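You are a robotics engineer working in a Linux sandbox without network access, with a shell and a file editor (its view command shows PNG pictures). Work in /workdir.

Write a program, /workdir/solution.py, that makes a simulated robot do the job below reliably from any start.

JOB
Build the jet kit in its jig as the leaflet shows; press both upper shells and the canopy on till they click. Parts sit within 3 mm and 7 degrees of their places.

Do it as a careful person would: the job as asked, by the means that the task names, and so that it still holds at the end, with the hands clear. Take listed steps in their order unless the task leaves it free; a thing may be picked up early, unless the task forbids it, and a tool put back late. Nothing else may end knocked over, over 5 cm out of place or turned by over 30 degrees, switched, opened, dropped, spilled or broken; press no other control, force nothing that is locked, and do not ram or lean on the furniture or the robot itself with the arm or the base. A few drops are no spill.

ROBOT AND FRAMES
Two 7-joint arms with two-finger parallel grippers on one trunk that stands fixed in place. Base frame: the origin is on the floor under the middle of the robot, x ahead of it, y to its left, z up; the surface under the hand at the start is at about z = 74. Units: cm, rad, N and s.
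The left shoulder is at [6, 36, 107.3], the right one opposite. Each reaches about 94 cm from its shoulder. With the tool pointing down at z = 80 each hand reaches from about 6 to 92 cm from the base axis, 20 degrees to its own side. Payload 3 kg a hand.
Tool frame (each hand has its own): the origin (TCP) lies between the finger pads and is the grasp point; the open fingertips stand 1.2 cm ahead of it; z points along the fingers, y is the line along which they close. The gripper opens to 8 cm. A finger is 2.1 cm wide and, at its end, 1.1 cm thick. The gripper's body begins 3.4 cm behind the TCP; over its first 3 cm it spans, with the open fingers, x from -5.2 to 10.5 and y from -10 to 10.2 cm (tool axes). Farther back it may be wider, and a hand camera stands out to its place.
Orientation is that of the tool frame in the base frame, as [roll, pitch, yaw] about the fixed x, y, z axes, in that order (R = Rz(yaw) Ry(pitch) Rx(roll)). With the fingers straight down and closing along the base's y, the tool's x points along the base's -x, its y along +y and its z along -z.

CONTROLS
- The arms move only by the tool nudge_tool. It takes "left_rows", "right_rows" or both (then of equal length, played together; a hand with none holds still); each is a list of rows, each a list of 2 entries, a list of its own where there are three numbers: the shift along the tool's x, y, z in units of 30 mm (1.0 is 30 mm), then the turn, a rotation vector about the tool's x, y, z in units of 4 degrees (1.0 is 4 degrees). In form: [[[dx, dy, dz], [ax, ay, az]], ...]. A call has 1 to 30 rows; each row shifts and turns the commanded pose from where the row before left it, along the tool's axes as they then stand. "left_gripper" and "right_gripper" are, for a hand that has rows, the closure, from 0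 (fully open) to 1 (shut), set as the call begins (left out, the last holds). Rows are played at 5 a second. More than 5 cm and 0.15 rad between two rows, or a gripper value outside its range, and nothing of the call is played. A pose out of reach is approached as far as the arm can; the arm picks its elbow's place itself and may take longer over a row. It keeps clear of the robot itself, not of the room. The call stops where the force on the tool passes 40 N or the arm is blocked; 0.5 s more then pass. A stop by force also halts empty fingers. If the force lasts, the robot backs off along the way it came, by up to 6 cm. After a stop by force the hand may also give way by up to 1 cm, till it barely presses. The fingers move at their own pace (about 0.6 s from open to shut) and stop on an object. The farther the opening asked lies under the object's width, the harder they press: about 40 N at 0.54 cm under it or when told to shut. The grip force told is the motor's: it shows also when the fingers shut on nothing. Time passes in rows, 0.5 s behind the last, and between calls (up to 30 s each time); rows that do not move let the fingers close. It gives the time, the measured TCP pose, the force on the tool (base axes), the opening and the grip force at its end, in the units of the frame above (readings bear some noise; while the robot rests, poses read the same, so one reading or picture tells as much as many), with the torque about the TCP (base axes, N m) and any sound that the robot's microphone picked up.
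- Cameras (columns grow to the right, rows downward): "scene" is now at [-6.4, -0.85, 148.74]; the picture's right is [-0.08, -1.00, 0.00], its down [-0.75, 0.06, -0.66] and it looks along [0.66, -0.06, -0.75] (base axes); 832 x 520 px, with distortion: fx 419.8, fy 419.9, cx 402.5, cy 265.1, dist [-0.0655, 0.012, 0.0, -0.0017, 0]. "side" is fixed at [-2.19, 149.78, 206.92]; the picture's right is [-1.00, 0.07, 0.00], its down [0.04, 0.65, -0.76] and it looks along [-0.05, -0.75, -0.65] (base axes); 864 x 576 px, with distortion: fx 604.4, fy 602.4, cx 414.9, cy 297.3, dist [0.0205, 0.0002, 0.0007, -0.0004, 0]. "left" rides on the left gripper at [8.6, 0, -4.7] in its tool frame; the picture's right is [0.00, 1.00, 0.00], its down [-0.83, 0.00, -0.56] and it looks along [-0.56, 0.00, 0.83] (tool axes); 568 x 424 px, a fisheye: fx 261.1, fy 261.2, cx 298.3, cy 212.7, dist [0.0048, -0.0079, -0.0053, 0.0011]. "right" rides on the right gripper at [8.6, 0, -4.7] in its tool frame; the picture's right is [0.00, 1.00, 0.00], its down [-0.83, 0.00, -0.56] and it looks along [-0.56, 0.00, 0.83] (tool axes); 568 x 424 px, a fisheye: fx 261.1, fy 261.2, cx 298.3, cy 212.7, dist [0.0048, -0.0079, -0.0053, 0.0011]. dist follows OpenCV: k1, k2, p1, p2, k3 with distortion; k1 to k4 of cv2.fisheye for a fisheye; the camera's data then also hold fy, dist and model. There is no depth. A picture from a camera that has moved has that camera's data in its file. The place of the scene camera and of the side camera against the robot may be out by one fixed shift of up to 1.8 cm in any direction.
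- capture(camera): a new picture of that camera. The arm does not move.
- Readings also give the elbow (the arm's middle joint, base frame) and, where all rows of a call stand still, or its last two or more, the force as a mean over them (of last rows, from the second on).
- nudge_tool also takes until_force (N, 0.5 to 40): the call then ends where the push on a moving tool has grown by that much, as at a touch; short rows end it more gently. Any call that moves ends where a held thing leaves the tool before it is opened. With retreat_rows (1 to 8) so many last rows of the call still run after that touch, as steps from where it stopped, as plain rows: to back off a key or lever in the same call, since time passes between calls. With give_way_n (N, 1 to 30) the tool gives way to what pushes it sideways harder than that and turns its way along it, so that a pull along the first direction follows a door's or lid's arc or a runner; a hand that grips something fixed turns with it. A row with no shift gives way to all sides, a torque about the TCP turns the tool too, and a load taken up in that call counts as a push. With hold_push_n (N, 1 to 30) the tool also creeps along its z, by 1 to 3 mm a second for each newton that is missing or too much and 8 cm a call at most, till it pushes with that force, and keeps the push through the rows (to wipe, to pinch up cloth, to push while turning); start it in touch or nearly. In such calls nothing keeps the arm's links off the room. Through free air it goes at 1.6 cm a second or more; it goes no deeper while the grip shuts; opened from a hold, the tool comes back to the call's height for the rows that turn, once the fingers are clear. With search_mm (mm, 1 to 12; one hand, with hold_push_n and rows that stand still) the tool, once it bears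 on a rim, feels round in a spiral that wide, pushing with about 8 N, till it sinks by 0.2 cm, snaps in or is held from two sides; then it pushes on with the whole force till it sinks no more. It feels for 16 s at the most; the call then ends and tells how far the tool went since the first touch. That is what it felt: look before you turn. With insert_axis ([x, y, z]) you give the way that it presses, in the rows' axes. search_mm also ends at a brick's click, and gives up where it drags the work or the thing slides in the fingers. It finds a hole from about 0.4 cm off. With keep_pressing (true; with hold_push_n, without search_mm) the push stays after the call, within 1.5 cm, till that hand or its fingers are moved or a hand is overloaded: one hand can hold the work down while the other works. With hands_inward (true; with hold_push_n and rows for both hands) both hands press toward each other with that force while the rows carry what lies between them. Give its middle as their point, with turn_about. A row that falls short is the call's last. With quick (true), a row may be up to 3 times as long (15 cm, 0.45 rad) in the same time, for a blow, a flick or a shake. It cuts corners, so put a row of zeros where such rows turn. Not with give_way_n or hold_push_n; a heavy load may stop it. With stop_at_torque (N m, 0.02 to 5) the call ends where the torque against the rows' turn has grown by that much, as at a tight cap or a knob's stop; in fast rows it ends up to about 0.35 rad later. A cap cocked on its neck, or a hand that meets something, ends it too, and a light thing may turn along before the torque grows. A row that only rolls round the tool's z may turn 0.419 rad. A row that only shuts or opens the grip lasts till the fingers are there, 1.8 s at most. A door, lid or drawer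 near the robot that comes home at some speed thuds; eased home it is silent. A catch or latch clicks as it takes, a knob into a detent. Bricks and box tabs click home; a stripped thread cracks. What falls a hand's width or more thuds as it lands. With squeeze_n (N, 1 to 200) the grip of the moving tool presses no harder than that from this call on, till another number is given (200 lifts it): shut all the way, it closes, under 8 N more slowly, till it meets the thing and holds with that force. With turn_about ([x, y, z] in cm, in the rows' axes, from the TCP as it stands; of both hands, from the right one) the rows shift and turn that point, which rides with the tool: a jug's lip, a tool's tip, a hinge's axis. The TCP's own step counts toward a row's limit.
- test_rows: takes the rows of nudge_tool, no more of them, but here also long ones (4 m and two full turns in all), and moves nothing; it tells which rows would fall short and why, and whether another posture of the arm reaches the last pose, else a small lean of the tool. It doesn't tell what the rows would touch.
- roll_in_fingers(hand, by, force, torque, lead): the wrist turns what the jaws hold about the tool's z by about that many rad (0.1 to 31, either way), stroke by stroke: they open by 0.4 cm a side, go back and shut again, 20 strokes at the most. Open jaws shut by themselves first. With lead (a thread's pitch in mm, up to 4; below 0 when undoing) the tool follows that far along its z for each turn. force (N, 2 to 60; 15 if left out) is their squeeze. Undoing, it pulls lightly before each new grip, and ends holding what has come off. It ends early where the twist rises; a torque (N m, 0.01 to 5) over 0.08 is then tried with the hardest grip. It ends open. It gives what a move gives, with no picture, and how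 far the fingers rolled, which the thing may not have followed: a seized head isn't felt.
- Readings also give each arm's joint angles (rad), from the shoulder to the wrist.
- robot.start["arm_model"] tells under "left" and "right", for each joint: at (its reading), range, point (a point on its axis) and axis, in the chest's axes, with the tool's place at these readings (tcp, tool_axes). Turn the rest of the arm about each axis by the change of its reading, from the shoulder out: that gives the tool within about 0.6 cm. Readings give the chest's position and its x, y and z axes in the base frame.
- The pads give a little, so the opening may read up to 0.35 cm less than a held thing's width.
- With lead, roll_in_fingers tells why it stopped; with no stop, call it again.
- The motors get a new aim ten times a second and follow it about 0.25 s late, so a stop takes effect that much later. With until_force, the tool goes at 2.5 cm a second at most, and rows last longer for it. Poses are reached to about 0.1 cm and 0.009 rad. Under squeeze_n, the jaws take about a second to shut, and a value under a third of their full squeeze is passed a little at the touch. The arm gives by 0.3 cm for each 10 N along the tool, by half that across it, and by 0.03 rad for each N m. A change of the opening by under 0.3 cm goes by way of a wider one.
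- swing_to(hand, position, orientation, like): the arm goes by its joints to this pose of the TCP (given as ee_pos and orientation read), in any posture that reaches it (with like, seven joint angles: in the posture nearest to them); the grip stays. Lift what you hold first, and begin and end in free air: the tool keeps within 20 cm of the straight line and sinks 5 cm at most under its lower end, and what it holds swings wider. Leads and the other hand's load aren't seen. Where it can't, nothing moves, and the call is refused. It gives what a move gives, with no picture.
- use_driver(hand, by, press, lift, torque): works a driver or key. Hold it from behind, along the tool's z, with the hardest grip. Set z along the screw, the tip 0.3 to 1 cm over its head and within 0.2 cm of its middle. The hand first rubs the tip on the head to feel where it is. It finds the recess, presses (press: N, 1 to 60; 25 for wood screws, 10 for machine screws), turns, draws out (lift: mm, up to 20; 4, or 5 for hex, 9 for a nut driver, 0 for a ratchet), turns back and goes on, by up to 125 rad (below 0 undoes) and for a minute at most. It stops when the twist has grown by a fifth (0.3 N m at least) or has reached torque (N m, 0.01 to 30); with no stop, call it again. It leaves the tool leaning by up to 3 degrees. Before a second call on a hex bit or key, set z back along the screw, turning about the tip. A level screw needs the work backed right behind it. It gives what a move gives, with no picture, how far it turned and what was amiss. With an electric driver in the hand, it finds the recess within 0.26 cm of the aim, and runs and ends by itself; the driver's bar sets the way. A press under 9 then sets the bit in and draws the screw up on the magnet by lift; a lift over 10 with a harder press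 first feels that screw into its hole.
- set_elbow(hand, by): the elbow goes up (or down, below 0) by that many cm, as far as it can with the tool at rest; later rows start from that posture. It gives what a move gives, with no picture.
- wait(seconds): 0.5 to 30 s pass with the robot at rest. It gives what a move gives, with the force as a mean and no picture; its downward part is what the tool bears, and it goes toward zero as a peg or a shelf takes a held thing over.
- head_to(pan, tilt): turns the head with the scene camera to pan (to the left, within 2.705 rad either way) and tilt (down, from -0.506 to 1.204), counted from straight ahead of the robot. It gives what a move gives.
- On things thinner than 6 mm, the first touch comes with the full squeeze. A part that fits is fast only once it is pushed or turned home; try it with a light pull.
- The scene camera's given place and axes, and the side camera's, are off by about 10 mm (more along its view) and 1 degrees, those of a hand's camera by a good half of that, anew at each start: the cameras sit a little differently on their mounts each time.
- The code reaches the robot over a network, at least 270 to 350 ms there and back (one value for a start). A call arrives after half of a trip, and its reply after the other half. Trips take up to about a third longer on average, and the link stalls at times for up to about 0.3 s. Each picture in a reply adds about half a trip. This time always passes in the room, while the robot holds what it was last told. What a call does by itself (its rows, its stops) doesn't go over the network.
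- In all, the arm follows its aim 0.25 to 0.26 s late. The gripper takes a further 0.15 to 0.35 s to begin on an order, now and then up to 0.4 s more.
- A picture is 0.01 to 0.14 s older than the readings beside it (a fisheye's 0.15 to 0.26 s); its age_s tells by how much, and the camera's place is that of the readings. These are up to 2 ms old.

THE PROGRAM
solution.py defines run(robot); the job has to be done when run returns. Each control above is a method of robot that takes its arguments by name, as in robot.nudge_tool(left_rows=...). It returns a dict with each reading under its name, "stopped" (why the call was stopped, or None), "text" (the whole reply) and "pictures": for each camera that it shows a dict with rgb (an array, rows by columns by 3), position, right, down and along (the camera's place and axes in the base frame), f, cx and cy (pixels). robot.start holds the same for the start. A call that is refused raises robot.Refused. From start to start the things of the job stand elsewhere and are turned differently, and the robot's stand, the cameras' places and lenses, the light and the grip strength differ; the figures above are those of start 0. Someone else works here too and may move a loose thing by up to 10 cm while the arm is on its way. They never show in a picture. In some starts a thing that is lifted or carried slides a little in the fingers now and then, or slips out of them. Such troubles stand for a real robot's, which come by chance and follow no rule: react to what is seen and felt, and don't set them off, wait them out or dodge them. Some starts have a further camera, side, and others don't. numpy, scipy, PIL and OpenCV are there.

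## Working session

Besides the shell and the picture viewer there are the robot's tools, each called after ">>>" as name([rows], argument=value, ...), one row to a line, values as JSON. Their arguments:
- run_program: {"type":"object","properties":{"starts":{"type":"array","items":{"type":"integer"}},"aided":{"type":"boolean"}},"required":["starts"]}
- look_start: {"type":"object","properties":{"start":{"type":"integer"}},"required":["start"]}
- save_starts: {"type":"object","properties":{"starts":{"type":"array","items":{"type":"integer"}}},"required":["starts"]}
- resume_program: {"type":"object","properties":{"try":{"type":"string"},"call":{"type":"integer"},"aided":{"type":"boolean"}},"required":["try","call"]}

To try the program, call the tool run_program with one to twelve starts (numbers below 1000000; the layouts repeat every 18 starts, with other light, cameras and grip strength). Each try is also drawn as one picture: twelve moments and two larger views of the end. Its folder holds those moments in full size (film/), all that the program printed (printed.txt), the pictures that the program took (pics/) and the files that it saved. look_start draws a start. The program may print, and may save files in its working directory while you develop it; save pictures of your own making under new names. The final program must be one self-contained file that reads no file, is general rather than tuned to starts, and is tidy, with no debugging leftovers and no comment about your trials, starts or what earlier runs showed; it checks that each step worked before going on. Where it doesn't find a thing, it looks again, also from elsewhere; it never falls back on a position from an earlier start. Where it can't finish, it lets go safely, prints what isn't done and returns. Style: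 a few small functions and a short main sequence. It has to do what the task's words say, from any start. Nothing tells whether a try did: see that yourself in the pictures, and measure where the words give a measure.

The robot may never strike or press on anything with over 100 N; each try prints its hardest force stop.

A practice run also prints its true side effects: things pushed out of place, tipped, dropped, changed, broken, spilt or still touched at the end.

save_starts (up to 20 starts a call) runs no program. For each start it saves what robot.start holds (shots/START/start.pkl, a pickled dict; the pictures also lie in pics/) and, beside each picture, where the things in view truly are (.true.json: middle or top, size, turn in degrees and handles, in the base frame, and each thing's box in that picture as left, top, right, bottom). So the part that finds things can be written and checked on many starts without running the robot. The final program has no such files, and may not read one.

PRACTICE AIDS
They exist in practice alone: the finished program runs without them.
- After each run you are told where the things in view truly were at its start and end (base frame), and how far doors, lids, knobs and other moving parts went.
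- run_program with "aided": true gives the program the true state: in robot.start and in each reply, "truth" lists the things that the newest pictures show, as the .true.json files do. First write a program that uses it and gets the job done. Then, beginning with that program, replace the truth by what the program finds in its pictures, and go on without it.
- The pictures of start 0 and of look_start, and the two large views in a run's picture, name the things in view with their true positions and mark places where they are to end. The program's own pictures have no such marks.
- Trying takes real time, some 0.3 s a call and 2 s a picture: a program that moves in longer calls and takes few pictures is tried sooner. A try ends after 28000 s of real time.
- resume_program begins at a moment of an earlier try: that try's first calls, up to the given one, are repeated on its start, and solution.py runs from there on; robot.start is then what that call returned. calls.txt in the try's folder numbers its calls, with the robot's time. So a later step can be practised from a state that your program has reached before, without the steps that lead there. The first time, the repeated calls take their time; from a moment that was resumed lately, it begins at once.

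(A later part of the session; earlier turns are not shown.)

View /workdir/runs/024_start43/film.png

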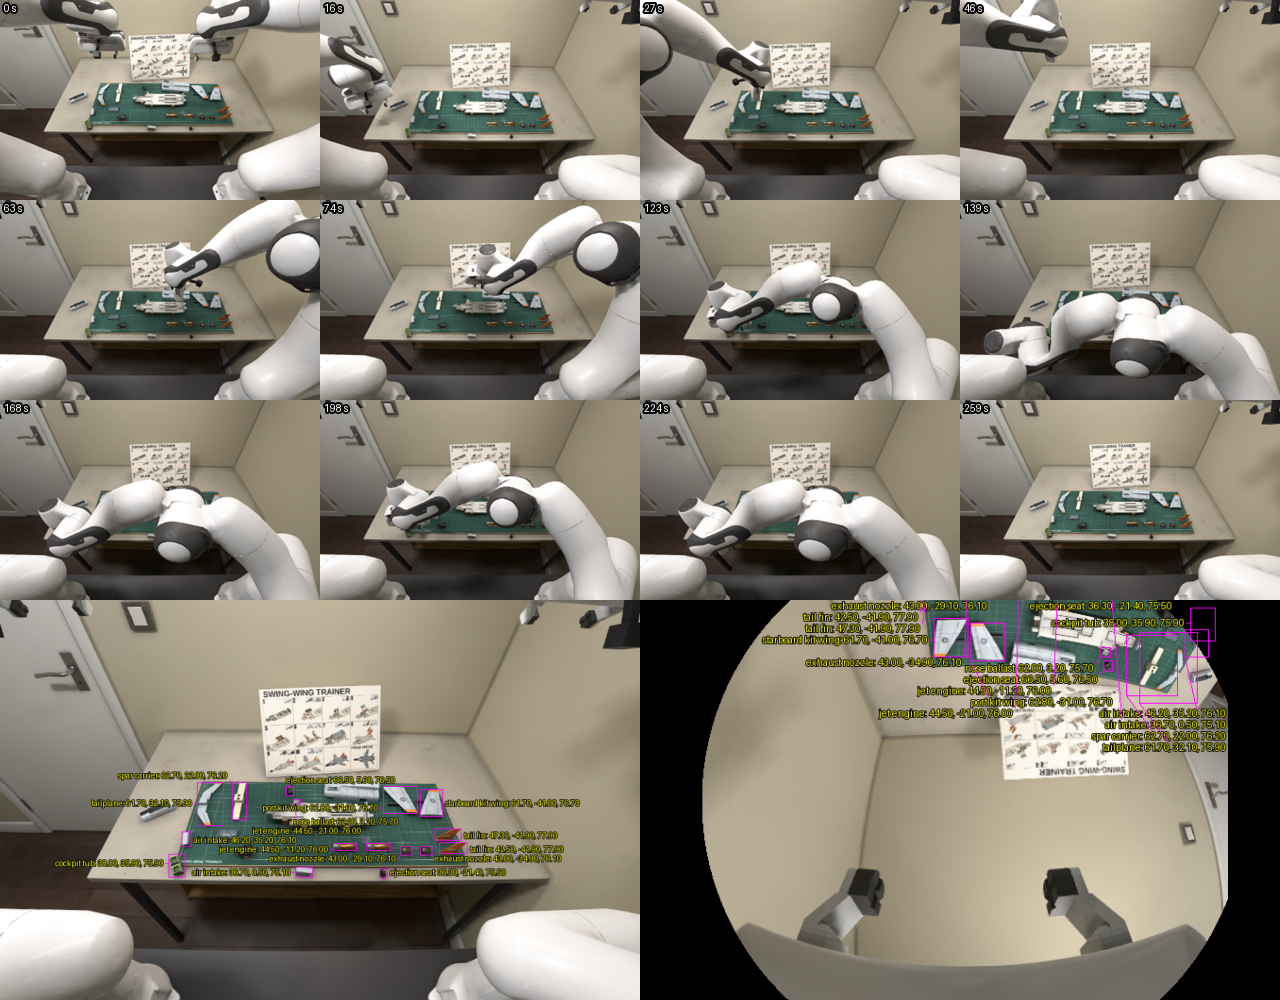

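```bash
cd /workdir && wc -l src/*.py dev/debug.py && cat src/a_base.py src/d_arm.py
```

```text
    75 src/a_base.py
   290 src/b_shapes.py
   217 src/c_pic.py
   123 src/d_arm.py
    63 src/e_fit.py
   201 src/f_find.py
   130 src/g_kit.py
   176 src/h_bench.py
   218 src/i_look.py
   118 src/j_plan.py
   142 src/k_act.py
   166 src/m_main.py
    77 dev/debug.py
  1996 total
"""Build the swing-wing trainer kit in its jig.

The hand cameras are calibrated on the grid of the cutting mat. Each part is found by matching its
shape to pictures, gripped where the hand has room both at the part and at its place, measured again
in the fingers, eased in by touch, and looked at afterwards. Lengths are in cm, angles in degrees.
A part's frame has x aft, y to starboard and z up; the jet's and the mat's have z = 0 on the mat.
"""
import itertools
from dataclasses import dataclass
from functools import cache, cached_property

import cv2
import numpy as np
from numpy.linalg import inv, norm
from scipy.spatial import ConvexHull, KDTree
from scipy.spatial.transform import Rotation

cv2.setNumThreads(1)


class Trouble(Exception):
    """A step did not work out."""


# ---------------------------------------------------------------- poses

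@cache
def turn(x=0, y=0, z=0):
    return Rotation.from_euler("xyz", (x, y, z), degrees=True).as_matrix()


def pose(at=(0, 0, 0), axes=np.eye(3)):
    result = np.eye(4)
    result[:3, :3], result[:3, 3] = axes, at
    return result


def twist(step):
    """The pose for a shift and a rotation vector (rad)."""
    return pose(step[:3], Rotation.from_rotvec(step[3:]).as_matrix())


def difference(start, end):
    """The shift and rotation vector that lead from one pose to another, in the axes of the first."""
    step = inv(start) @ end
    return np.r_[step[:3, 3], Rotation.from_matrix(step[:3, :3]).as_rotvec()]


def shifted(frame, by):
    return pose(frame[:3, 3] + by, frame[:3, :3])


def between(start, end, count):
    step = difference(start, end)
    return [start @ twist(step * share) for share in np.linspace(0, 1, count + 1)[1:]]


def moved(frame, points):
    return np.asarray(points) @ frame[:3, :3].T + frame[:3, 3]


def unit(vectors):
    return vectors / (norm(vectors, axis=-1, keepdims=True) + 1e-12)


def dot(a, b):
    return np.einsum("...i,...i", a, b)


def lattice(*axes):
    return np.stack(np.meshgrid(*axes, indexing="ij"), -1).astype(float)


UP = np.array([0.0, 0.0, 1.0])
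FINGERS_DOWN = turn(y=180)


# ---------------------------------------------------------------- arms

STILL = [[0, 0, 0], [0, 0, 0]]
FULL_OPENING = 8.0


class Arm:
    """One arm with its gripper and its hand camera."""

    def __init__(self, robot, side):
        self.robot, self.side = robot, side
        self.model = {key: np.array(value, float) for key, value in robot.start["arm_model"][side].items()}
        self.chest = pose(robot.start["chest position"], np.transpose(robot.start["chest axes"]))
        self.shoulder = moved(self.chest, self.model["point"][0])
        self.parking = pose(self.shoulder + (36, 0, 30), turn(y=150))
        self.read(robot.start)
        self.aim, self.load = self.tool, None
        self.held = self.imprint = self.plan = None
        self.given_mount = inv(self.tool) @ given_camera(robot.start["pictures"][side])
        self.mount = self.given_mount

    def read(self, reply):
        def value(name):
            return np.array(reply[f"{self.side}_{name}"], float)
        self.tool = pose(value("ee_pos"), turn(*np.degrees(value("orientation"))))
        self.joints, self.gap, self.force = value("joint angles"), float(value("finger_gap")), value("force")
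        self.stopped = reply["stopped"]
        self.heard = " ".join(line for line in reply["text"].splitlines() if line.startswith("heard"))

    def chain(self, joints):
        """Tool poses, joint points and joint axes for rows of joint angles."""
        frames, points, axes = np.tile(self.chest, (len(joints), 1, 1)), [], []
        for axis, point, angle in zip(unit(self.model["axis"]), self.model["point"], (joints - self.model["at"]).T):
            points.append(frames[:, :3] @ np.r_[point, 1])
            axes.append(frames[:, :3, :3] @ axis)
            step = np.tile(np.eye(4), (len(joints), 1, 1))
            step[:, :3, :3] = Rotation.from_rotvec(angle[:, None] * axis).as_matrix()
            step[:, :3, 3] = point - step[:, :3, :3] @ point
            frames = frames @ step
        return frames @ pose(self.model["tcp"], self.model["tool_axes"].T), np.stack(points, 1), np.stack(axes, 1)

    def postures(self, tools):
        """Elbow-up joint angles for tool poses, and how strained each is (infinite if out of reach)."""
        tools = np.array(tools)
        low, high = self.model["range"].T + [[.15], [-.15]]
        low[3] = .7
        out = tools[:, :3, 3] - 21 * tools[:, :3, 2] - self.shoulder
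        joints = np.tile([0, .4, 0, 1.7, 0, 1, (low[6] + high[6]) / 2], (len(tools), 1))
        joints[:, 0] = np.arctan2(out[:, 1], out[:, 0]) * self.model["axis"][0, 2]
        now, _, axes = self.chain(joints)
        joints[:, 6] += dot(axes[:, 6], Rotation.from_matrix(tools[:, :3, :3] @ now[:, :3, :3].mT).as_rotvec())
        for damping in np.geomspace(100, .01, 14):
            upright = np.diag([0, 0, .02, 0, .002, 0, 0]) * (damping > .05)
            joints = np.clip(joints, low, high)
            now, points, axes = self.chain(joints)
            error = np.c_[tools[:, :3, 3] - now[:, :3, 3],
                          30 * Rotation.from_matrix(tools[:, :3, :3] @ now[:, :3, :3].mT).as_rotvec()]
            slope = np.concatenate([np.cross(axes, now[:, None, :3, 3] - points), 30 * axes], 2)
            step = np.linalg.solve(slope @ slope.mT + upright + damping * np.eye(7),
                                   slope @ error[..., None] - (joints @ upright)[..., None])[..., 0]
            joints = joints + np.clip(step, -.4, .4)
        room = np.minimum(joints - low, high - joints)
        strain = (np.clip(1 - room / .4, 0, None) ** 2).sum(1) + .3 * joints[:, 2] ** 2
        return joints, np.where((norm(error, axis=1) < .05) & (room.min(1) > -.01), strain, np.inf)

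    def play(self, rows, opening=None, **options):
        if opening is not None:
            options[f"{self.side}_gripper"] = float(np.clip(1 - opening / FULL_OPENING, 0, 1))
        self.read(self.robot.nudge_tool(**{f"{self.side}_rows": rows}, **options))

    def follow(self, path, rest=1, **options):
        """Take the tool through these poses, a row each; False if it was stopped on the way."""
        path = path or [self.aim]
        steps = [difference(a, b) for a, b in zip([self.aim] + path, path)]
        rows = [[(step[:3] / 3).tolist(), (np.degrees(step[3:]) / 4).tolist()] for step in steps] + [STILL] * rest
        for first in range(0, len(rows), 30):
            self.play(rows[first:first + 30], **options)
            if self.stopped:
                break
        lag = difference(path[-1], self.tool)
        arrived = not self.stopped and norm(lag[:3]) < .7 and norm(lag[3:]) < .04
        self.aim = self.tool if self.stopped else path[-1]
        return arrived

    def glide(self, target, stride=4.0, **options):
        step = difference(self.aim, target)
        count = int(max(norm(step[:3]) / stride, norm(step[3:]) / .13)) + 1
        return self.follow(between(self.aim, target, count), **options)

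    def home_in(self, target, radius=0.0):
        """Take the tool to a pose close by, and work off what the joints fall short."""
        self.glide(target, stride=1.5)
        for _ in range(4):
            error = difference(self.tool, target)
            if self.stopped or norm(error[:3]) + radius * norm(error[3:]) < .05 + .004 * radius or norm(error[:3]) > .7:
                break
            self.follow([self.aim @ twist(error)])
        if self.stopped or norm(difference(self.tool, target)[:3]) > .4:
            raise Trouble(f"the {self.side} hand cannot get to its place")

    def feel(self, shift, force, stride=.15):
        """Move by a shift till something resists with that force; True if something did."""
        self.glide(shifted(self.aim, shift), stride, rest=0, until_force=force)
        return bool(self.stopped)

    def set_fingers(self, opening, **options):
        self.play([STILL] * 3, opening, **options)

    def swing(self, target):
        """Go by the joints to a pose in free air."""
        (joints,), _ = self.postures([target])
        try:
            self.read(self.robot.swing_to(hand=self.side, position=target[:3, 3].tolist(), like=joints.tolist(),
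                                          orientation=Rotation.from_matrix(target[:3, :3]).as_euler("xyz").tolist()))
        except self.robot.Refused:
            return False
        self.aim = self.tool if self.stopped else target
        return not self.stopped

    def picture(self):
        return Picture(self.robot.capture(camera=self.side)["pictures"][self.side], self)
```

```bash
cd /workdir && cat src/g_kit.py src/h_bench.py
```

```text
# ---------------------------------------------------------------- the kit

@dataclass(frozen=True)
class Step:
    """A part's place in the frame of the part that takes it, how far it goes in, and which way."""
    kind: str
    at: tuple
    depth: float
    host: str = "hull"
    way: tuple = (0, 0, -1)
    clicks: bool = False


LEAFLET = [
    Step("tub", (-4.01, 0, 2.62), .35), Step("ballast", (-8.59, 0, 2.62), .36),
    Step("seat", (-1.4, 0, .35), 1.21, "tub"), Step("seat", (1.4, 0, .35), 1.21, "tub"),
    Step("intake", (-1.91, 3.09, 2.62), .27), Step("intake", (-1.91, -3.09, 2.62), .27),
    Step("engine", (11, 1.7, 3.62), .68), Step("engine", (11, -1.7, 3.62), .68),
    Step("tailplane", (16.65, 0, 2.62), .3), Step("spar", (5.39, 0, 2.62), .45),
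    Step("front shell", (-4.88, 0, 2.6), 2.4, clicks=True), Step("rear shell", (.42, 0, 2.6), 2.6, clicks=True),
    Step("fin", (15.28, 2.62, 2.75), .86, "rear shell"), Step("fin", (15.28, -2.62, 2.75), .86, "rear shell"),
    Step("canopy", (.87, 0, 2.36), 1.1, "front shell", clicks=True),
    Step("nozzle", (19, 1.7, 3.87), 1.5, way=(-1, 0, 0)), Step("nozzle", (19, -1.7, 3.87), 1.5, way=(-1, 0, 0)),
    Step("nose cone", (-10.41, 0, 3.4), 1.6, way=(1, 0, 0)),
    Step("starboard wing", (0, 4.3, .96), 3.9, "spar", (0, -1, 0)), Step("port wing", (0, -4.3, .96), 3.9, "spar", (0, 1, 0))]
INSIDE, OUTSIDE = LEAFLET[:10], LEAFLET[10:]

# Where the rests on the mat hold a part, if it lies in one.
CRADLES = {"engine": [(11.17, -11, 1), (20.97, -11, 1)], "nozzle": [(27.84, -12.47, 1.1), (33.64, -12.47, 1.1)],
           "fin": [(41.35, -8.15, 0), (41.35, -12.95, 0)], "nose cone": [(-15.5, -13.03, 1.72)],
           "starboard wing": [(39.75, .5, 1.74)], "port wing": [(29.78, 13, 1.74)]}


@dataclass(frozen=True)
class Pinch:
    """Two opposite faces of a part: their middle, their turn from facing y, and their length and height."""
    middle: tuple
    facing: tuple
    size: tuple
    cost: float = 0
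    least_bite: float = .45

    def axes(self, lean):
        return turn(*self.facing) @ turn(y=lean) @ FINGERS_DOWN


SIDES, ENDS, FLATS = (0, 0, 0), (0, 0, 90), (90, 0, 0)
PINCHES = {
    "tub": [Pinch((0, 0, .8), SIDES, (5, 1.5)), Pinch((0, 0, .9), ENDS, (2.5, 1.3), 1.5)],
    "ballast": [Pinch((0, 0, .75), SIDES, (1.5, 1.5)), Pinch((0, 0, .75), ENDS, (1.7, 1.5))],
    "seat": [Pinch((.38, 0, 1.9), SIDES, (.6, 1.25), least_bite=.7), Pinch((0, 0, .65), SIDES, (1.3, 1.3), .5),
             Pinch((.34, 0, 2.15), ENDS, (.9, 1.4), 1, .7), Pinch((0, 0, .65), ENDS, (1.3, 1.3), .5)],
    "intake": [Pinch((0, 0, 1.2), SIDES, (3.4, 2.1)), Pinch((0, 0, 2), ENDS, (1.45, .65), 1.5, .8),
               Pinch((0, 0, 1.14), FLATS, (3.4, 1.45), .5)],
    "engine": [Pinch((0, 0, 0), ENDS, (1.1, 1.1), least_bite=.7), Pinch((.6, 0, 0), SIDES, (3, .6), 1.5, .6)],
    "tailplane": [Pinch((0, 0, 1.4), ENDS, (2.3, .85)), Pinch((0, 0, 1.4), SIDES, (2.3, .85), .2)],
    "spar": [Pinch((0, 0, 1.5), ENDS, (2.8, 1.7)), Pinch((0, 0, 1.8), SIDES, (2.8, 1.1), .2)],
    "front shell": [Pinch((-1, 0, 1.25), SIDES, (4.5, 1.9), least_bite=.8)],
    "rear shell": [Pinch((6.8, 0, 3.4), SIDES, (4.5, .9), least_bite=.8)],
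    "fin": [Pinch((1, 0, 3.4), SIDES, (2.2, 2.2), least_bite=1)],
    "canopy": [Pinch((.3, 0, .7), SIDES, (3, 1.1), least_bite=.7), Pinch((.5, 0, 1.3), SIDES, (3, .7), 1.5),
               Pinch((0, 0, .35), ENDS, (2.4, .7), 1)],
    "nozzle": [Pinch((1.4, 0, 0), (roll, 0, 0), (1.6, .6), least_bite=.6) for roll in (0, -10, 10, -18, 18)],
    "nose cone": [Pinch((-1, 0, 0), (roll, 0, 0), (1.8, .6), least_bite=.6) for roll in (0, -15, 15)],
    **{kind: [Pinch((1.7, side * 4.2, 0), (0, 0, 90 - side * sweep), (3, .6), cost, .75) for sweep, cost in ((19, 0), (12, .3))]
       for kind, side in (("starboard wing", 1), ("port wing", -1))}}
SQUEEZE = {"front shell": 40, "rear shell": 40, "hull": 50, "fin": 25, "canopy": 25, "nozzle": 25, "nose cone": 25,
           "starboard wing": 25, "port wing": 25}
FINGERTIP, PAD_HALF_WIDTH, PAD_BACK = 1.25, 1.05, -.6
PALM = np.array([((-2.1, -10.2, -11), (2.1, 10.2, -3.4)), ((-5.3, -1.6, -11), (0, 1.6, -4.4)),
                 ((0, -1.5, -8.5), (11, 1.5, -4.8)), ((-4.4, -4.4, -24), (4.4, 4.4, -9))])
LEAST_PLAY = .7
SPAR_SOCKET = (5.39, 0, DECK + .1 + FINGERTIP)


def hand_boxes(closed, opened):
    return np.concatenate([finger_boxes(closed, opened), PALM])


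def distance_to(boxes, points, most):
    """How near any of the points comes to any of the boxes, up to a limit."""
    points = points[((points > boxes[:, 0].min(0) - most) & (points < boxes[:, 1].max(0) + most)).all(1)]
    outside = np.maximum(np.maximum(boxes[:, :1] - points, points - boxes[:, 1:]), 0)
    return np.sqrt(dot(outside, outside).min(initial=most ** 2))


@dataclass(frozen=True, eq=False)
class Grip:
    """A pose of the tool in a part's frame."""
    tool: np.ndarray
    width: float
    cost: float


def pad_places(pinch, axes):
    """Places of the TCP (along the tool's axes) at which the pads cover enough of a pinch's faces, with their costs."""
    face = lattice(np.linspace(-.5, .5, 11), [0], np.linspace(-.5, .5, 9)).reshape(-1, 3) * (pinch.size[0], 0, pinch.size[1])
    face, middle = (face @ turn(*pinch.facing).T + pinch.middle) @ axes, np.array(pinch.middle) @ axes
    reach = min(np.ptp(face[:, 0]) / 2 // .5 * .5, 1.5)
    for bite, aside in itertools.product(pinch.least_bite + np.array([0, .25, .55, .95]), np.arange(-reach, reach + .1, .5)):
        tcp = np.array([middle[0] + aside, middle[1], face[:, 2].min() + bite - FINGERTIP])
        covered = face[under_pads(face - tcp)]
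        share = len(covered) / len(face) * np.prod(pinch.size) / min(2, np.prod(pinch.size))
        if share > .3:
            yield tcp, pinch.cost + .6 / min(share, 1.2) + .5 * norm(covered.mean(0) - middle)


def under_pads(points, margin=0.0):
    return (np.abs(points[:, 0]) < PAD_HALF_WIDTH + margin) & (points[:, 2] > PAD_BACK) & (points[:, 2] < FINGERTIP + margin)


@cache
def grips(kind, pinch, lean):
    """The ways to take a pinch with a leaning tool in which only the pads touch the part; a list for each camera side."""
    points, axes = np.vstack([SHAPES[kind].skin, SHAPES[kind].edges]), pinch.axes(lean)
    points = points[norm(points - pinch.middle, axis=1) < 12]
    across = (points - pinch.middle) @ turn(*pinch.facing)
    widest = np.ptp(across[(np.abs(across[:, ::2]) < np.array(pinch.size) / 2 + .1).all(1), 1]) + .2
    found = {0: [], 180: []}
    for tcp, cost in sorted(pad_places(pinch, axes), key=lambda entry: entry[1]):
        local = points @ axes - tcp
        ends = np.sort(local[under_pads(local, .1), 1])[[0, -1]]
        width, off = np.ptp(ends), (0, ends.mean(), 0)
        boxes = hand_boxes(width + LEAST_PLAY, width + LEAST_PLAY)
        for flip in found if width < min(widest, FULL_OPENING - LEAST_PLAY) else ():
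            if distance_to(boxes, (local - off) @ turn(z=flip), .3) > .25:
                found[flip].append(Grip(pose(axes @ (tcp + off), axes @ turn(z=flip)), width, cost))
    return [family for family in found.values() if family]


# ---------------------------------------------------------------- the bench, and moving about over it

def rim(corners, z):
    ring = corners[[[0, 0], [1, 0], [1, 1], [0, 1], [0, 0]], (0, 1)]
    points = np.vstack([np.linspace(a, b, int(norm(b - a) / .4)) for a, b in zip(ring, ring[1:])])
    return np.c_[points, np.full(len(points), z)]


MAT_RIM = rim(MAT_CORNERS, 0)
SURROUNDINGS = np.vstack([rim(TABLE_CORNERS, -MAT_THICKNESS),
                          [(x, 20 + .66 * z, z - MAT_THICKNESS) for x in range(-18, 30) for z in range(26)]])
TALLEST_LOOSE = 3.5
MAT_PULL = 10.0


@dataclass(eq=False)
class Thing:
    """A part, where it is (None if that isn't known), and the step that it fulfils once it is fitted."""
    kind: str
    where: np.ndarray = None
    step: Step = None

    @property
    def shape(self):
        return SHAPES[self.kind]

    @property
    def centre(self):
        return moved(self.where, self.shape.centre)

    @property
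    def cloud(self):
        return moved(self.where, self.shape.cloud)


class Bench:
    """The arms, the frames of the mat and the table, and all things on them."""

    def __init__(self, robot):
        self.robot, self.arms = robot, [Arm(robot, side) for side in ("left", "right")]
        self.mat = self.table = pose((62, 0, 75), turn(z=-90))
        self.fixtures, self.hull = Thing("fixtures"), Thing("hull")
        self.parts = [Thing(step.kind) for step in LEAFLET]
        self.pulled = False

    def known(self, *without):
        return [thing for thing in [self.fixtures, self.hull, *self.parts] if thing.where is not None and thing not in without]

    def loose(self, *without):
        return [thing for thing in self.known(self.fixtures, self.hull, *without) if not thing.step]

    def host(self, step):
        return next(thing for thing in [self.hull, *self.parts] if thing.kind == step.host)

    def place(self, step):
        host = self.host(step)
        frame = host.where if host is self.hull or host.step else self.place(next(s for s in LEAFLET if s.kind == host.kind))
        return frame @ pose(step.at)

    def rides_on_mat(self, thing):
        points = moved(inv(self.mat), thing.cloud)
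        return points[:, 2].min() > -.2 and within(MAT_CORNERS, points.mean(0))

    def on_jet(self, where, shape):
        x, y, z = moved(inv(self.hull.where) @ where, shape.centre)
        return bool(z > DECK and -16 < x < 24 and abs(y) < 14)

    def shift_mat(self, mat):
        for thing in [thing for thing in self.known() if self.rides_on_mat(thing)]:
            thing.where = mat @ inv(self.mat) @ thing.where
        self.mat = mat

    def ground(self, points):
        """The height of what lies under points: the mat, the table or the floor."""
        table = np.where(within(TABLE_CORNERS, moved(inv(self.table), points)), self.table[2, 3] - MAT_THICKNESS, 0)
        return np.where(within(MAT_CORNERS, moved(inv(self.mat), points)), self.mat[2, 3], table)

    def obstacles(self, *without):
        return np.vstack([moved(self.mat, MAT_RIM), moved(self.table, SURROUNDINGS), *(t.cloud for t in self.known(*without))])

    def in_the_way(self, point, *without):
        """The triangles of the things that may hide what is near a point."""
        triangles = np.concatenate([NOTHING, *(moved(thing.where, thing.shape.triangles) for thing in self.known(*without))])
        sizes = norm(np.ptp(triangles, axis=1), axis=1)
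        return triangles[(norm(triangles.mean(1) - point, axis=1) < 9 + sizes / 2) & (sizes > .5)]

    def room(self, tool, boxes, cloud, most):
        """The clearance of boxes that ride on the tool, up to a limit."""
        corners = moved(tool, box_corners(boxes))
        height = (corners[..., 2] - self.ground(corners)).min()
        return min(height, distance_to(boxes, moved(inv(tool), cloud), most)) if height > 0 else 0

    def route(self, arm, target, boxes, cloud):
        """Poses that lead up, round in the arm's natural way, and down to a target, no higher than is safe."""
        (goal,), _ = arm.postures([target])
        arc = arm.chain(np.linspace(arm.joints, goal, 60))[0]
        shares = np.linspace(0, 1, 60)[:, None]
        errors = (1 - shares) * difference(arc[0], arm.aim) + shares * difference(arc[-1], target)
        arc = np.array([frame @ twist(error) for frame, error in zip(arc, errors)])
        arc[:, 2, 3] = np.linspace(arm.aim[2, 3], target[2, 3], 60)
        for height in np.arange(arc[:, 2, 3].min(), self.mat[2, 3] + 45, 1.5):
            arc[:, 2, 3] = np.maximum(arc[:, 2, 3], height)
            lowest = (arc[:, 2, :3] @ box_corners(boxes).reshape(-1, 3).T + arc[:, 2, 3:]).min()
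            if lowest > self.mat[2, 3] + TALLEST_LOOSE and all(self.room(tool, boxes, cloud, 2) > 1.5 for tool in arc[::2]):
                break
        return list(arc)

    def travel(self, arm, target, **options):
        """Take a hand, and the thing that it holds, through free air to a pose."""
        for other in self.arms:
            if other is not arm:
                self.park(other)
        boxes = hand_boxes(0, max(arm.gap, options.get("opening", 0)))
        if arm.load:
            held = moved(arm.held, arm.load.shape.corners)
            boxes = np.concatenate([boxes, [(held.min(0), held.max(0))]])
        arc = self.route(arm, target, boxes, self.obstacles(arm.load))
        if not arm.follow(paced([arm.aim, arc[0]]) + paced(arc) + paced([arc[-1], target]), **options):
            if arm.stopped or not (arm.swing(shifted(arc[-1], 3 * UP)) and arm.glide(target)):
                raise Trouble(f"the {arm.side} hand did not get through: {arm.stopped}")

    def park(self, arm):
        if norm((arm.aim - arm.parking)[:3, 3]) < 1:
            return
        arc = self.route(arm, arm.parking, hand_boxes(0, arm.gap), self.obstacles())
        arm.follow(paced([arm.aim, arc[0]]) + paced(arc[:30]))
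        if not arm.swing(arm.parking):
            raise Trouble(f"the {arm.side} arm cannot get out of the way")

    def viewpoint(self, arm, eye, point, spin=None):
        """A free tool pose with the camera at the eye and the point in plain view, or None; spin is a wish for its yaw."""
        turns = np.array(list(itertools.product(range(0, 360, 15), (0, 18, 34))))
        tools = np.array([pose(axes=turn(z=yaw) @ turn(y=pitch) @ FINGERS_DOWN) for yaw, pitch in turns])
        tools[:, :3, 3] = eye - tools[:, :3, :3] @ arm.mount[:3, 3]
        rays = unit((inv(tools @ arm.mount) @ np.r_[point, 1])[:, :3])
        off = np.hypot(np.degrees(np.arcsin(rays[:, 0])) / 45, (np.degrees(np.arctan2(rays[:, 1], rays[:, 2])) + 17) / 20)
        joints, strain = arm.postures(tools)
        detour = np.abs(joints - arm.joints).sum(1) if spin is None else np.abs((turns[:, 0] - spin + 180) % 360 - 180) / 30
        costs, cloud = np.where(off < 1, strain + off ** 2 + detour, np.inf), self.obstacles()
        return next((tools[i] for i in costs.argsort() if costs[i] < np.inf
                     and self.room(tools[i], hand_boxes(0, FULL_OPENING), cloud, 3) > 2), None)

    def view(self, arm, eye, point, spin=None):
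        """A list with the picture of a point from an eye, empty if the camera cannot get there."""
        tool = self.viewpoint(arm, eye, point, spin)
        if tool is None:
            return []
        self.travel(arm, tool, opening=FULL_OPENING)
        return [arm.picture()]

    def handiest(self, point):
        """The arm that is best placed to work at a point."""
        def awkwardness(arm):
            reach = norm((point - arm.shoulder)[:2])
            return max(reach - 65, 0) + 3 * max(38 - reach, 0) + 8 * (arm.aim[2, 3] > arm.parking[2, 3] - 1) + reach / 100
        return min(self.arms, key=awkwardness)

    def views_of(self, point, height, count=3, arm=None):
        """Pictures of a point from several sides."""
        arm, pictures = arm or self.handiest(point), []
        inward = unit((arm.shoulder - point) * (1, 1, 0))
        for yaw, aside, above in ((115, .6, 1), (0, .6, 1), (-115, .6, 1), (0, 0, 1.1), (70, .8, 1), (-70, .8, 1), (180, .6, 1),
                                  (0, 1, 1.1), (0, .5, 1.5), (60, .7, 1.5), (-60, .7, 1.5)):
            if len(pictures) < count:
                pictures += self.view(arm, point + height * (turn(z=yaw) @ inward * aside + above * UP), point)
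        return pictures


def paced(path):
    """Poses along a path, a row apart, that end with a pause; none if the path leads nowhere."""
    steps = np.array([difference(a, b) for a, b in zip(path, path[1:])])
    rows = np.r_[0, np.cumsum(np.maximum(norm(steps[:, :3], axis=1) / 4, norm(steps[:, 3:], axis=1) / .13) + 1e-9)]
    places = np.interp(np.linspace(0, rows[-1], int(rows[-1]) + 2)[1:], rows, np.arange(len(path)) * (1 - 1e-9))
    return [path[int(at)] @ twist(steps[int(at)] * (at % 1)) for at in places] + [path[-1]] if rows[-1] > 1e-4 else []
```

```bash
cd /workdir && cat src/i_look.py
```

```text
# ---------------------------------------------------------------- looking

PRESENT = .22
WHOLE_BENCH = np.array([(-58, -21), (62, 27.0)])


def glimpse_mat(bench):
    """A first idea of where the mat is, from the head's camera."""
    for arm in bench.arms:
        bench.park(arm)
    for pan, tilt in ((0, .85), (.3, .85), (-.3, .85), (0, 1.1), (0, .6)):
        bench.robot.head_to(pan=pan, tilt=tilt)
        mat = mat_outline([Picture(bench.robot.capture(camera="scene")["pictures"]["scene"])], bench.mat, .4)
        if mat is not None:
            return mat
    raise Trouble("the cutting mat is not in sight")


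def fly_over(bench, arm, height=23):
    """Pictures of an arm's half of the bench, with the camera turned differently for each."""
    columns, way = ((-44, -27, -10), -1) if arm.side == "left" else ((41, 24, 7), 1)
    spots = [(x, y, 0) for y, order in ((-15, 1), (0, -1), (15, 1)) for x in columns[::order]]
    return [picture for count, spot in enumerate(moved(bench.table, spots))
            for picture in bench.view(arm, spot + height * UP, spot, way * (26 * count - 30))]


def on_grid(grid, rough):
    """The mat's frame from a frame on any crossing of its grid and a rough idea of it."""
    lines = (moved(inv(grid), rough[:3, 3])[:2] + GRID_CROSSING) / GRID_PITCH
    return grid @ pose((*lines.round() * GRID_PITCH - GRID_CROSSING, 0))


def survey(bench):
    """Calibrate the hand cameras, and find the mat, the hull and the parts."""
    bench.mat = bench.table = glimpse_mat(bench)
    pictures = []
    for arm in bench.arms:
        own = fly_over(bench, arm)
        grid, pictures = calibrate(arm, own, bench.mat), pictures + own
    rough = mat_outline(pictures, bench.mat, .3)
    bench.mat = bench.table = bench.fixtures.where = on_grid(grid, bench.mat if rough is None else rough)
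    bench.hull.where = refine(SHAPES["hull"], bench.mat, nearest(pictures, bench.mat[:3, 3], 6), (.2, .2, .02, .1, .1, 1))[0]
    for kind, places in CRADLES.items():
        for thing, at in zip([thing for thing in bench.parts if thing.kind == kind], places):
            match = matched(kind, bench.mat @ pose(at), pictures, bench.mat)
            thing.where = match.where if match.quality > PRESENT else None
    sweep = Sweep(pictures, bench.mat, WHOLE_BENCH)
    for thing in sorted(bench.parts, key=lambda thing: -thing.shape.radius):
        if thing.where is None:
            match = find(bench, thing, sweep)
            note("found", thing.kind, match)
            thing.where = match.where if match.quality > PRESENT else None


def find(bench, thing, sweep, *ruled_out):
    """The best match for a part in a sweep, away from other things and from points that are ruled out."""
    taken = moved(inv(bench.mat), np.vstack([other.cloud for other in bench.known(thing)] + list(ruled_out)))
    return search(thing.kind, sweep, taken, lambda point: bench.in_the_way(point, thing))


def follow_mat(bench, pictures):
    """Take up a small shift of the mat from the grid in some pictures."""
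    grid = bench.mat @ pose((*GRID_CROSSING, 0))
    for _ in range(2):
        marks = [grid_marks(picture, grid) for picture in pictures]
        for spread in (12, 6, 3, 1.5, .7):
            axis, place, pixel, slope = grid_equations(pictures, marks, grid)
            if min(np.bincount(axis, minlength=2)) < 30:
                return
            step = grid_step(axis, place, pixel, slope[:, 6:], spread)[0]
            grid = grid @ twist([*step[:2], 0, 0, 0, step[2]])
    bench.shift_mat(grid @ pose((*-GRID_CROSSING, 0)))


def rested(bench, kind, where, pictures, others):
    """A measured pose made level where the part plainly lies flat on the ground or in its cradle."""
    shape, centre = SHAPES[kind], moved(where, SHAPES[kind].centre)
    if kind in ROUND and abs(where[2, 0]) < .7:
        where = where @ pose(axes=turn(x=-np.degrees(np.arctan2(where[2, 1], where[2, 2]))))
    rest = max(rests(kind), key=lambda rest: rest[2, :3] @ where[2, :3])
    tilt = Rotation.align_vectors([UP], [where[:3, :3] @ rest[2, :3]])[0]
    level = pose(centre, tilt.as_matrix()) @ pose(-centre) @ where
    cradled = [bench.mat[2, 3] + at[2] for at in CRADLES.get(kind, ()) if norm(moved(bench.mat, at) - where[:3, 3]) < .8]
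    rise = cradled[0] - level[2, 3] if cradled else bench.ground(centre) - moved(level, shape.corners)[:, 2].min()
    if tilt.magnitude() * shape.radius > .2 + .01 * shape.radius or abs(rise) > .25:
        return where
    return refine(shape, shifted(level, rise * UP), pictures, (.2, .2, .005, .05, .05, 3), reaches=(3, 2), others=others)[0]


def askew(shape, where):
    """Poses near one, as of a part that has caught on a rim."""
    middle, tilt = pose(shape.centre), min(.25, .8 / shape.radius)
    return [where @ middle @ twist(np.r_[.55 * side + .25 * UP, lean * np.cross(UP, side)]) @ inv(middle)
            for side in np.vstack([np.eye(3)[:2], -np.eye(3)[:2]]) for lean in (-tilt, tilt)]


def close_look(bench, thing, guess):
    """The pose of a loose part that may lie near a guess, from close by; None if it is not there."""
    thing.where, centre = guess, moved(guess, thing.shape.centre)
    pictures = bench.views_of(centre, max(12, 1.7 * thing.shape.radius))
    others, on_jet = bench.in_the_way(centre, thing), bench.on_jet(guess, thing.shape)
    match = best_of(matched(thing.kind, where, pictures, bench.mat, others=others)
                    for where in [guess] + askew(thing.shape, guess) * on_jet)
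    if pictures and (thing.kind not in CRADLES or match.quality < PRESENT):
        patch = moved(inv(bench.mat), centre)[:2] + [[-1.5], [1.5]]
        match = best_of([match, find(bench, thing, Sweep(pictures, bench.mat, patch, thing.shape.radius + 2))])
    note("close", thing.kind, match)
    return rested(bench, thing.kind, match.where, pictures, others) if match.quality > PRESENT else None


def guesses(bench, thing):
    """Where a part may be: where it was last, then what a look round that spot and over the whole bench suggests."""
    last, tried = thing.where, []
    if last is not None:
        yield last
    for reach in (13, None, None) if last is not None else (None, None):
        thing.where = None
        if reach:
            centre = np.r_[moved(last, thing.shape.centre)[:2], bench.mat[2, 3]]
            pictures, patch = bench.views_of(centre, 21, 4), moved(inv(bench.mat), centre)[:2] + [[-reach], [reach]]
        else:
            pictures, patch = [p for arm in bench.arms for p in fly_over(bench, arm, 21 + len(tried))], WHOLE_BENCH
        sweep = Sweep(pictures, bench.mat, patch)
        for _ in range(2):
            match = find(bench, thing, sweep, *tried)
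            note("wide", thing.kind, match)
            if match.quality < .7 * PRESENT:
                break
            yield match.where
            tried.append(moved(match.where, thing.shape.cloud))


def locate(bench, thing):
    """Measure a loose part, wherever it has got to."""
    for guess in guesses(bench, thing):
        thing.where = close_look(bench, thing, guess)
        if thing.where is not None:
            return
    raise Trouble(f"the {thing.kind} is nowhere to be seen")


def take_imprint(bench, arm):
    """See that the fingers have closed on the part as planned, and note how it looks between them."""
    thing, picture = arm.load, arm.picture()
    where, support = refine(thing.shape, picture.tool @ arm.held, [picture], (.08, .04, .04, 1, 1, 1), picture.tool[:3, :3], (4, 2))
    note("held", thing.kind, support, likeness(thing.shape, where, [picture], bench.mat), difference(arm.held, inv(picture.tool) @ where))
    if support * likeness(thing.shape, where, [picture], bench.mat) < .3 * PRESENT:
        raise Trouble(f"the {thing.kind} does not sit in the fingers as it should")
    arm.held = inv(picture.tool) @ where
    arm.imprint = Imprint(thing.shape, where, picture)


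def track_held(arm, picture):
    """Take up a slide of the held part in the fingers, if its imprint fits clearly better elsewhere."""
    def fitted(slide, spread, reaches):
        guess = picture.tool @ twist(slide) @ arm.held
        where, support = refine(arm.imprint, guess, [picture], spread, picture.tool[:3, :3], reaches)
        return Match(inv(picture.tool) @ where, support - .12 * apart(arm.load.kind, inv(picture.tool) @ where, arm.held))
    still = fitted(np.zeros(6), (.01, .01, .01, .1, .1, .1), (2,))
    slides = itertools.product(np.arange(-.8, .9, .4), [0], (-.4, 0, .4, .8), [0], np.arange(-.3, .4, .15), [0])
    slid = best_of(fitted(np.array(slide), (.2, .06, .2, 2, 5, 2), (5, 2)) for slide in slides if still.quality < .65)
    note("track", arm.load.kind, len(arm.imprint.edges), still, slid, difference(arm.held, slid.where) if slid.quality else "")
    if slid.quality > still.quality + .13:
        arm.held = slid.where
    arm.load.where = picture.tool @ arm.held


def measure_fitted(bench, thing, pictures, play):
    """Refine the pose of the hull, or of a part that sits level on it, by about so much."""
    spread = (play, play, .005, .05, .05, 20 * play / thing.shape.radius + .2)
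    thing.where = refine(thing.shape, thing.where, pictures, spread, bench.mat[:3, :3], (7, 4, 2) if play > .09 else (3, 2),
                         bench.in_the_way(thing.centre, thing))[0]


def is_home(bench, step, where):
    """Whether a pose of a part is that of a step, well within the tolerance."""
    place = bench.place(step)
    where = min((where @ same for same in symmetries(step.kind)), key=lambda where: norm(where - place))
    middle = pose(SHAPES[step.kind].centre)
    error = difference(place @ middle, where @ middle)
    note("misfit", step.kind, error)
    return (norm(error[:3]) < .28 and -error[:3] @ step.way < min(.25, .55 * step.depth)
            and np.degrees(norm(error[4:] if step.kind in ROUND else error[3:])) < 6)


def seen_home(bench, thing, step, pictures):
    """Whether pictures show a part in the place of a step rather than caught beside it; updates its pose."""
    place, others = bench.place(step), bench.in_the_way(bench.place(step)[:3, 3], thing)
    proud = [place @ pose(-np.array(step.way) * out) for out in np.arange(.4, step.depth + .4, .5)]
    seated = matched(thing.kind, place, pictures, bench.mat, (.2, .2, .15, 2, 2, 3), others)
    rival = best_of(matched(thing.kind, where, pictures, bench.mat, others=others) for where in proud + askew(thing.shape, place))
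    note("sits", thing.kind, seated, rival, difference(place, rival.where))
    match = seated if seated.quality > .87 * rival.quality else rival
    thing.where = match.where
    return is_home(bench, step, match.where) and match.quality > .5 * PRESENT


def look_at_jet(bench, point, height):
    """Pictures of a point on the jet from several sides; the mat and the hull are measured anew in them."""
    pictures = bench.views_of(point, height)
    follow_mat(bench, pictures)
    measure_fitted(bench, bench.hull, pictures, .1)
    return pictures


def inspect(bench, thing, step):
    """Look closely at a part that was let go in its place, and tell whether it sits there; a click has told already."""
    pictures = look_at_jet(bench, moved(bench.place(step), thing.shape.centre), max(12, 1.5 * thing.shape.radius))
    if step.host != "hull":
        measure_fitted(bench, bench.host(step), pictures, .08)
    if not seen_home(bench, thing, step, pictures) and not step.clicks:
        return False
    if step.way[2]:
        thing.where = bench.place(step)
        measure_fitted(bench, thing, pictures, .15)
    return True
```

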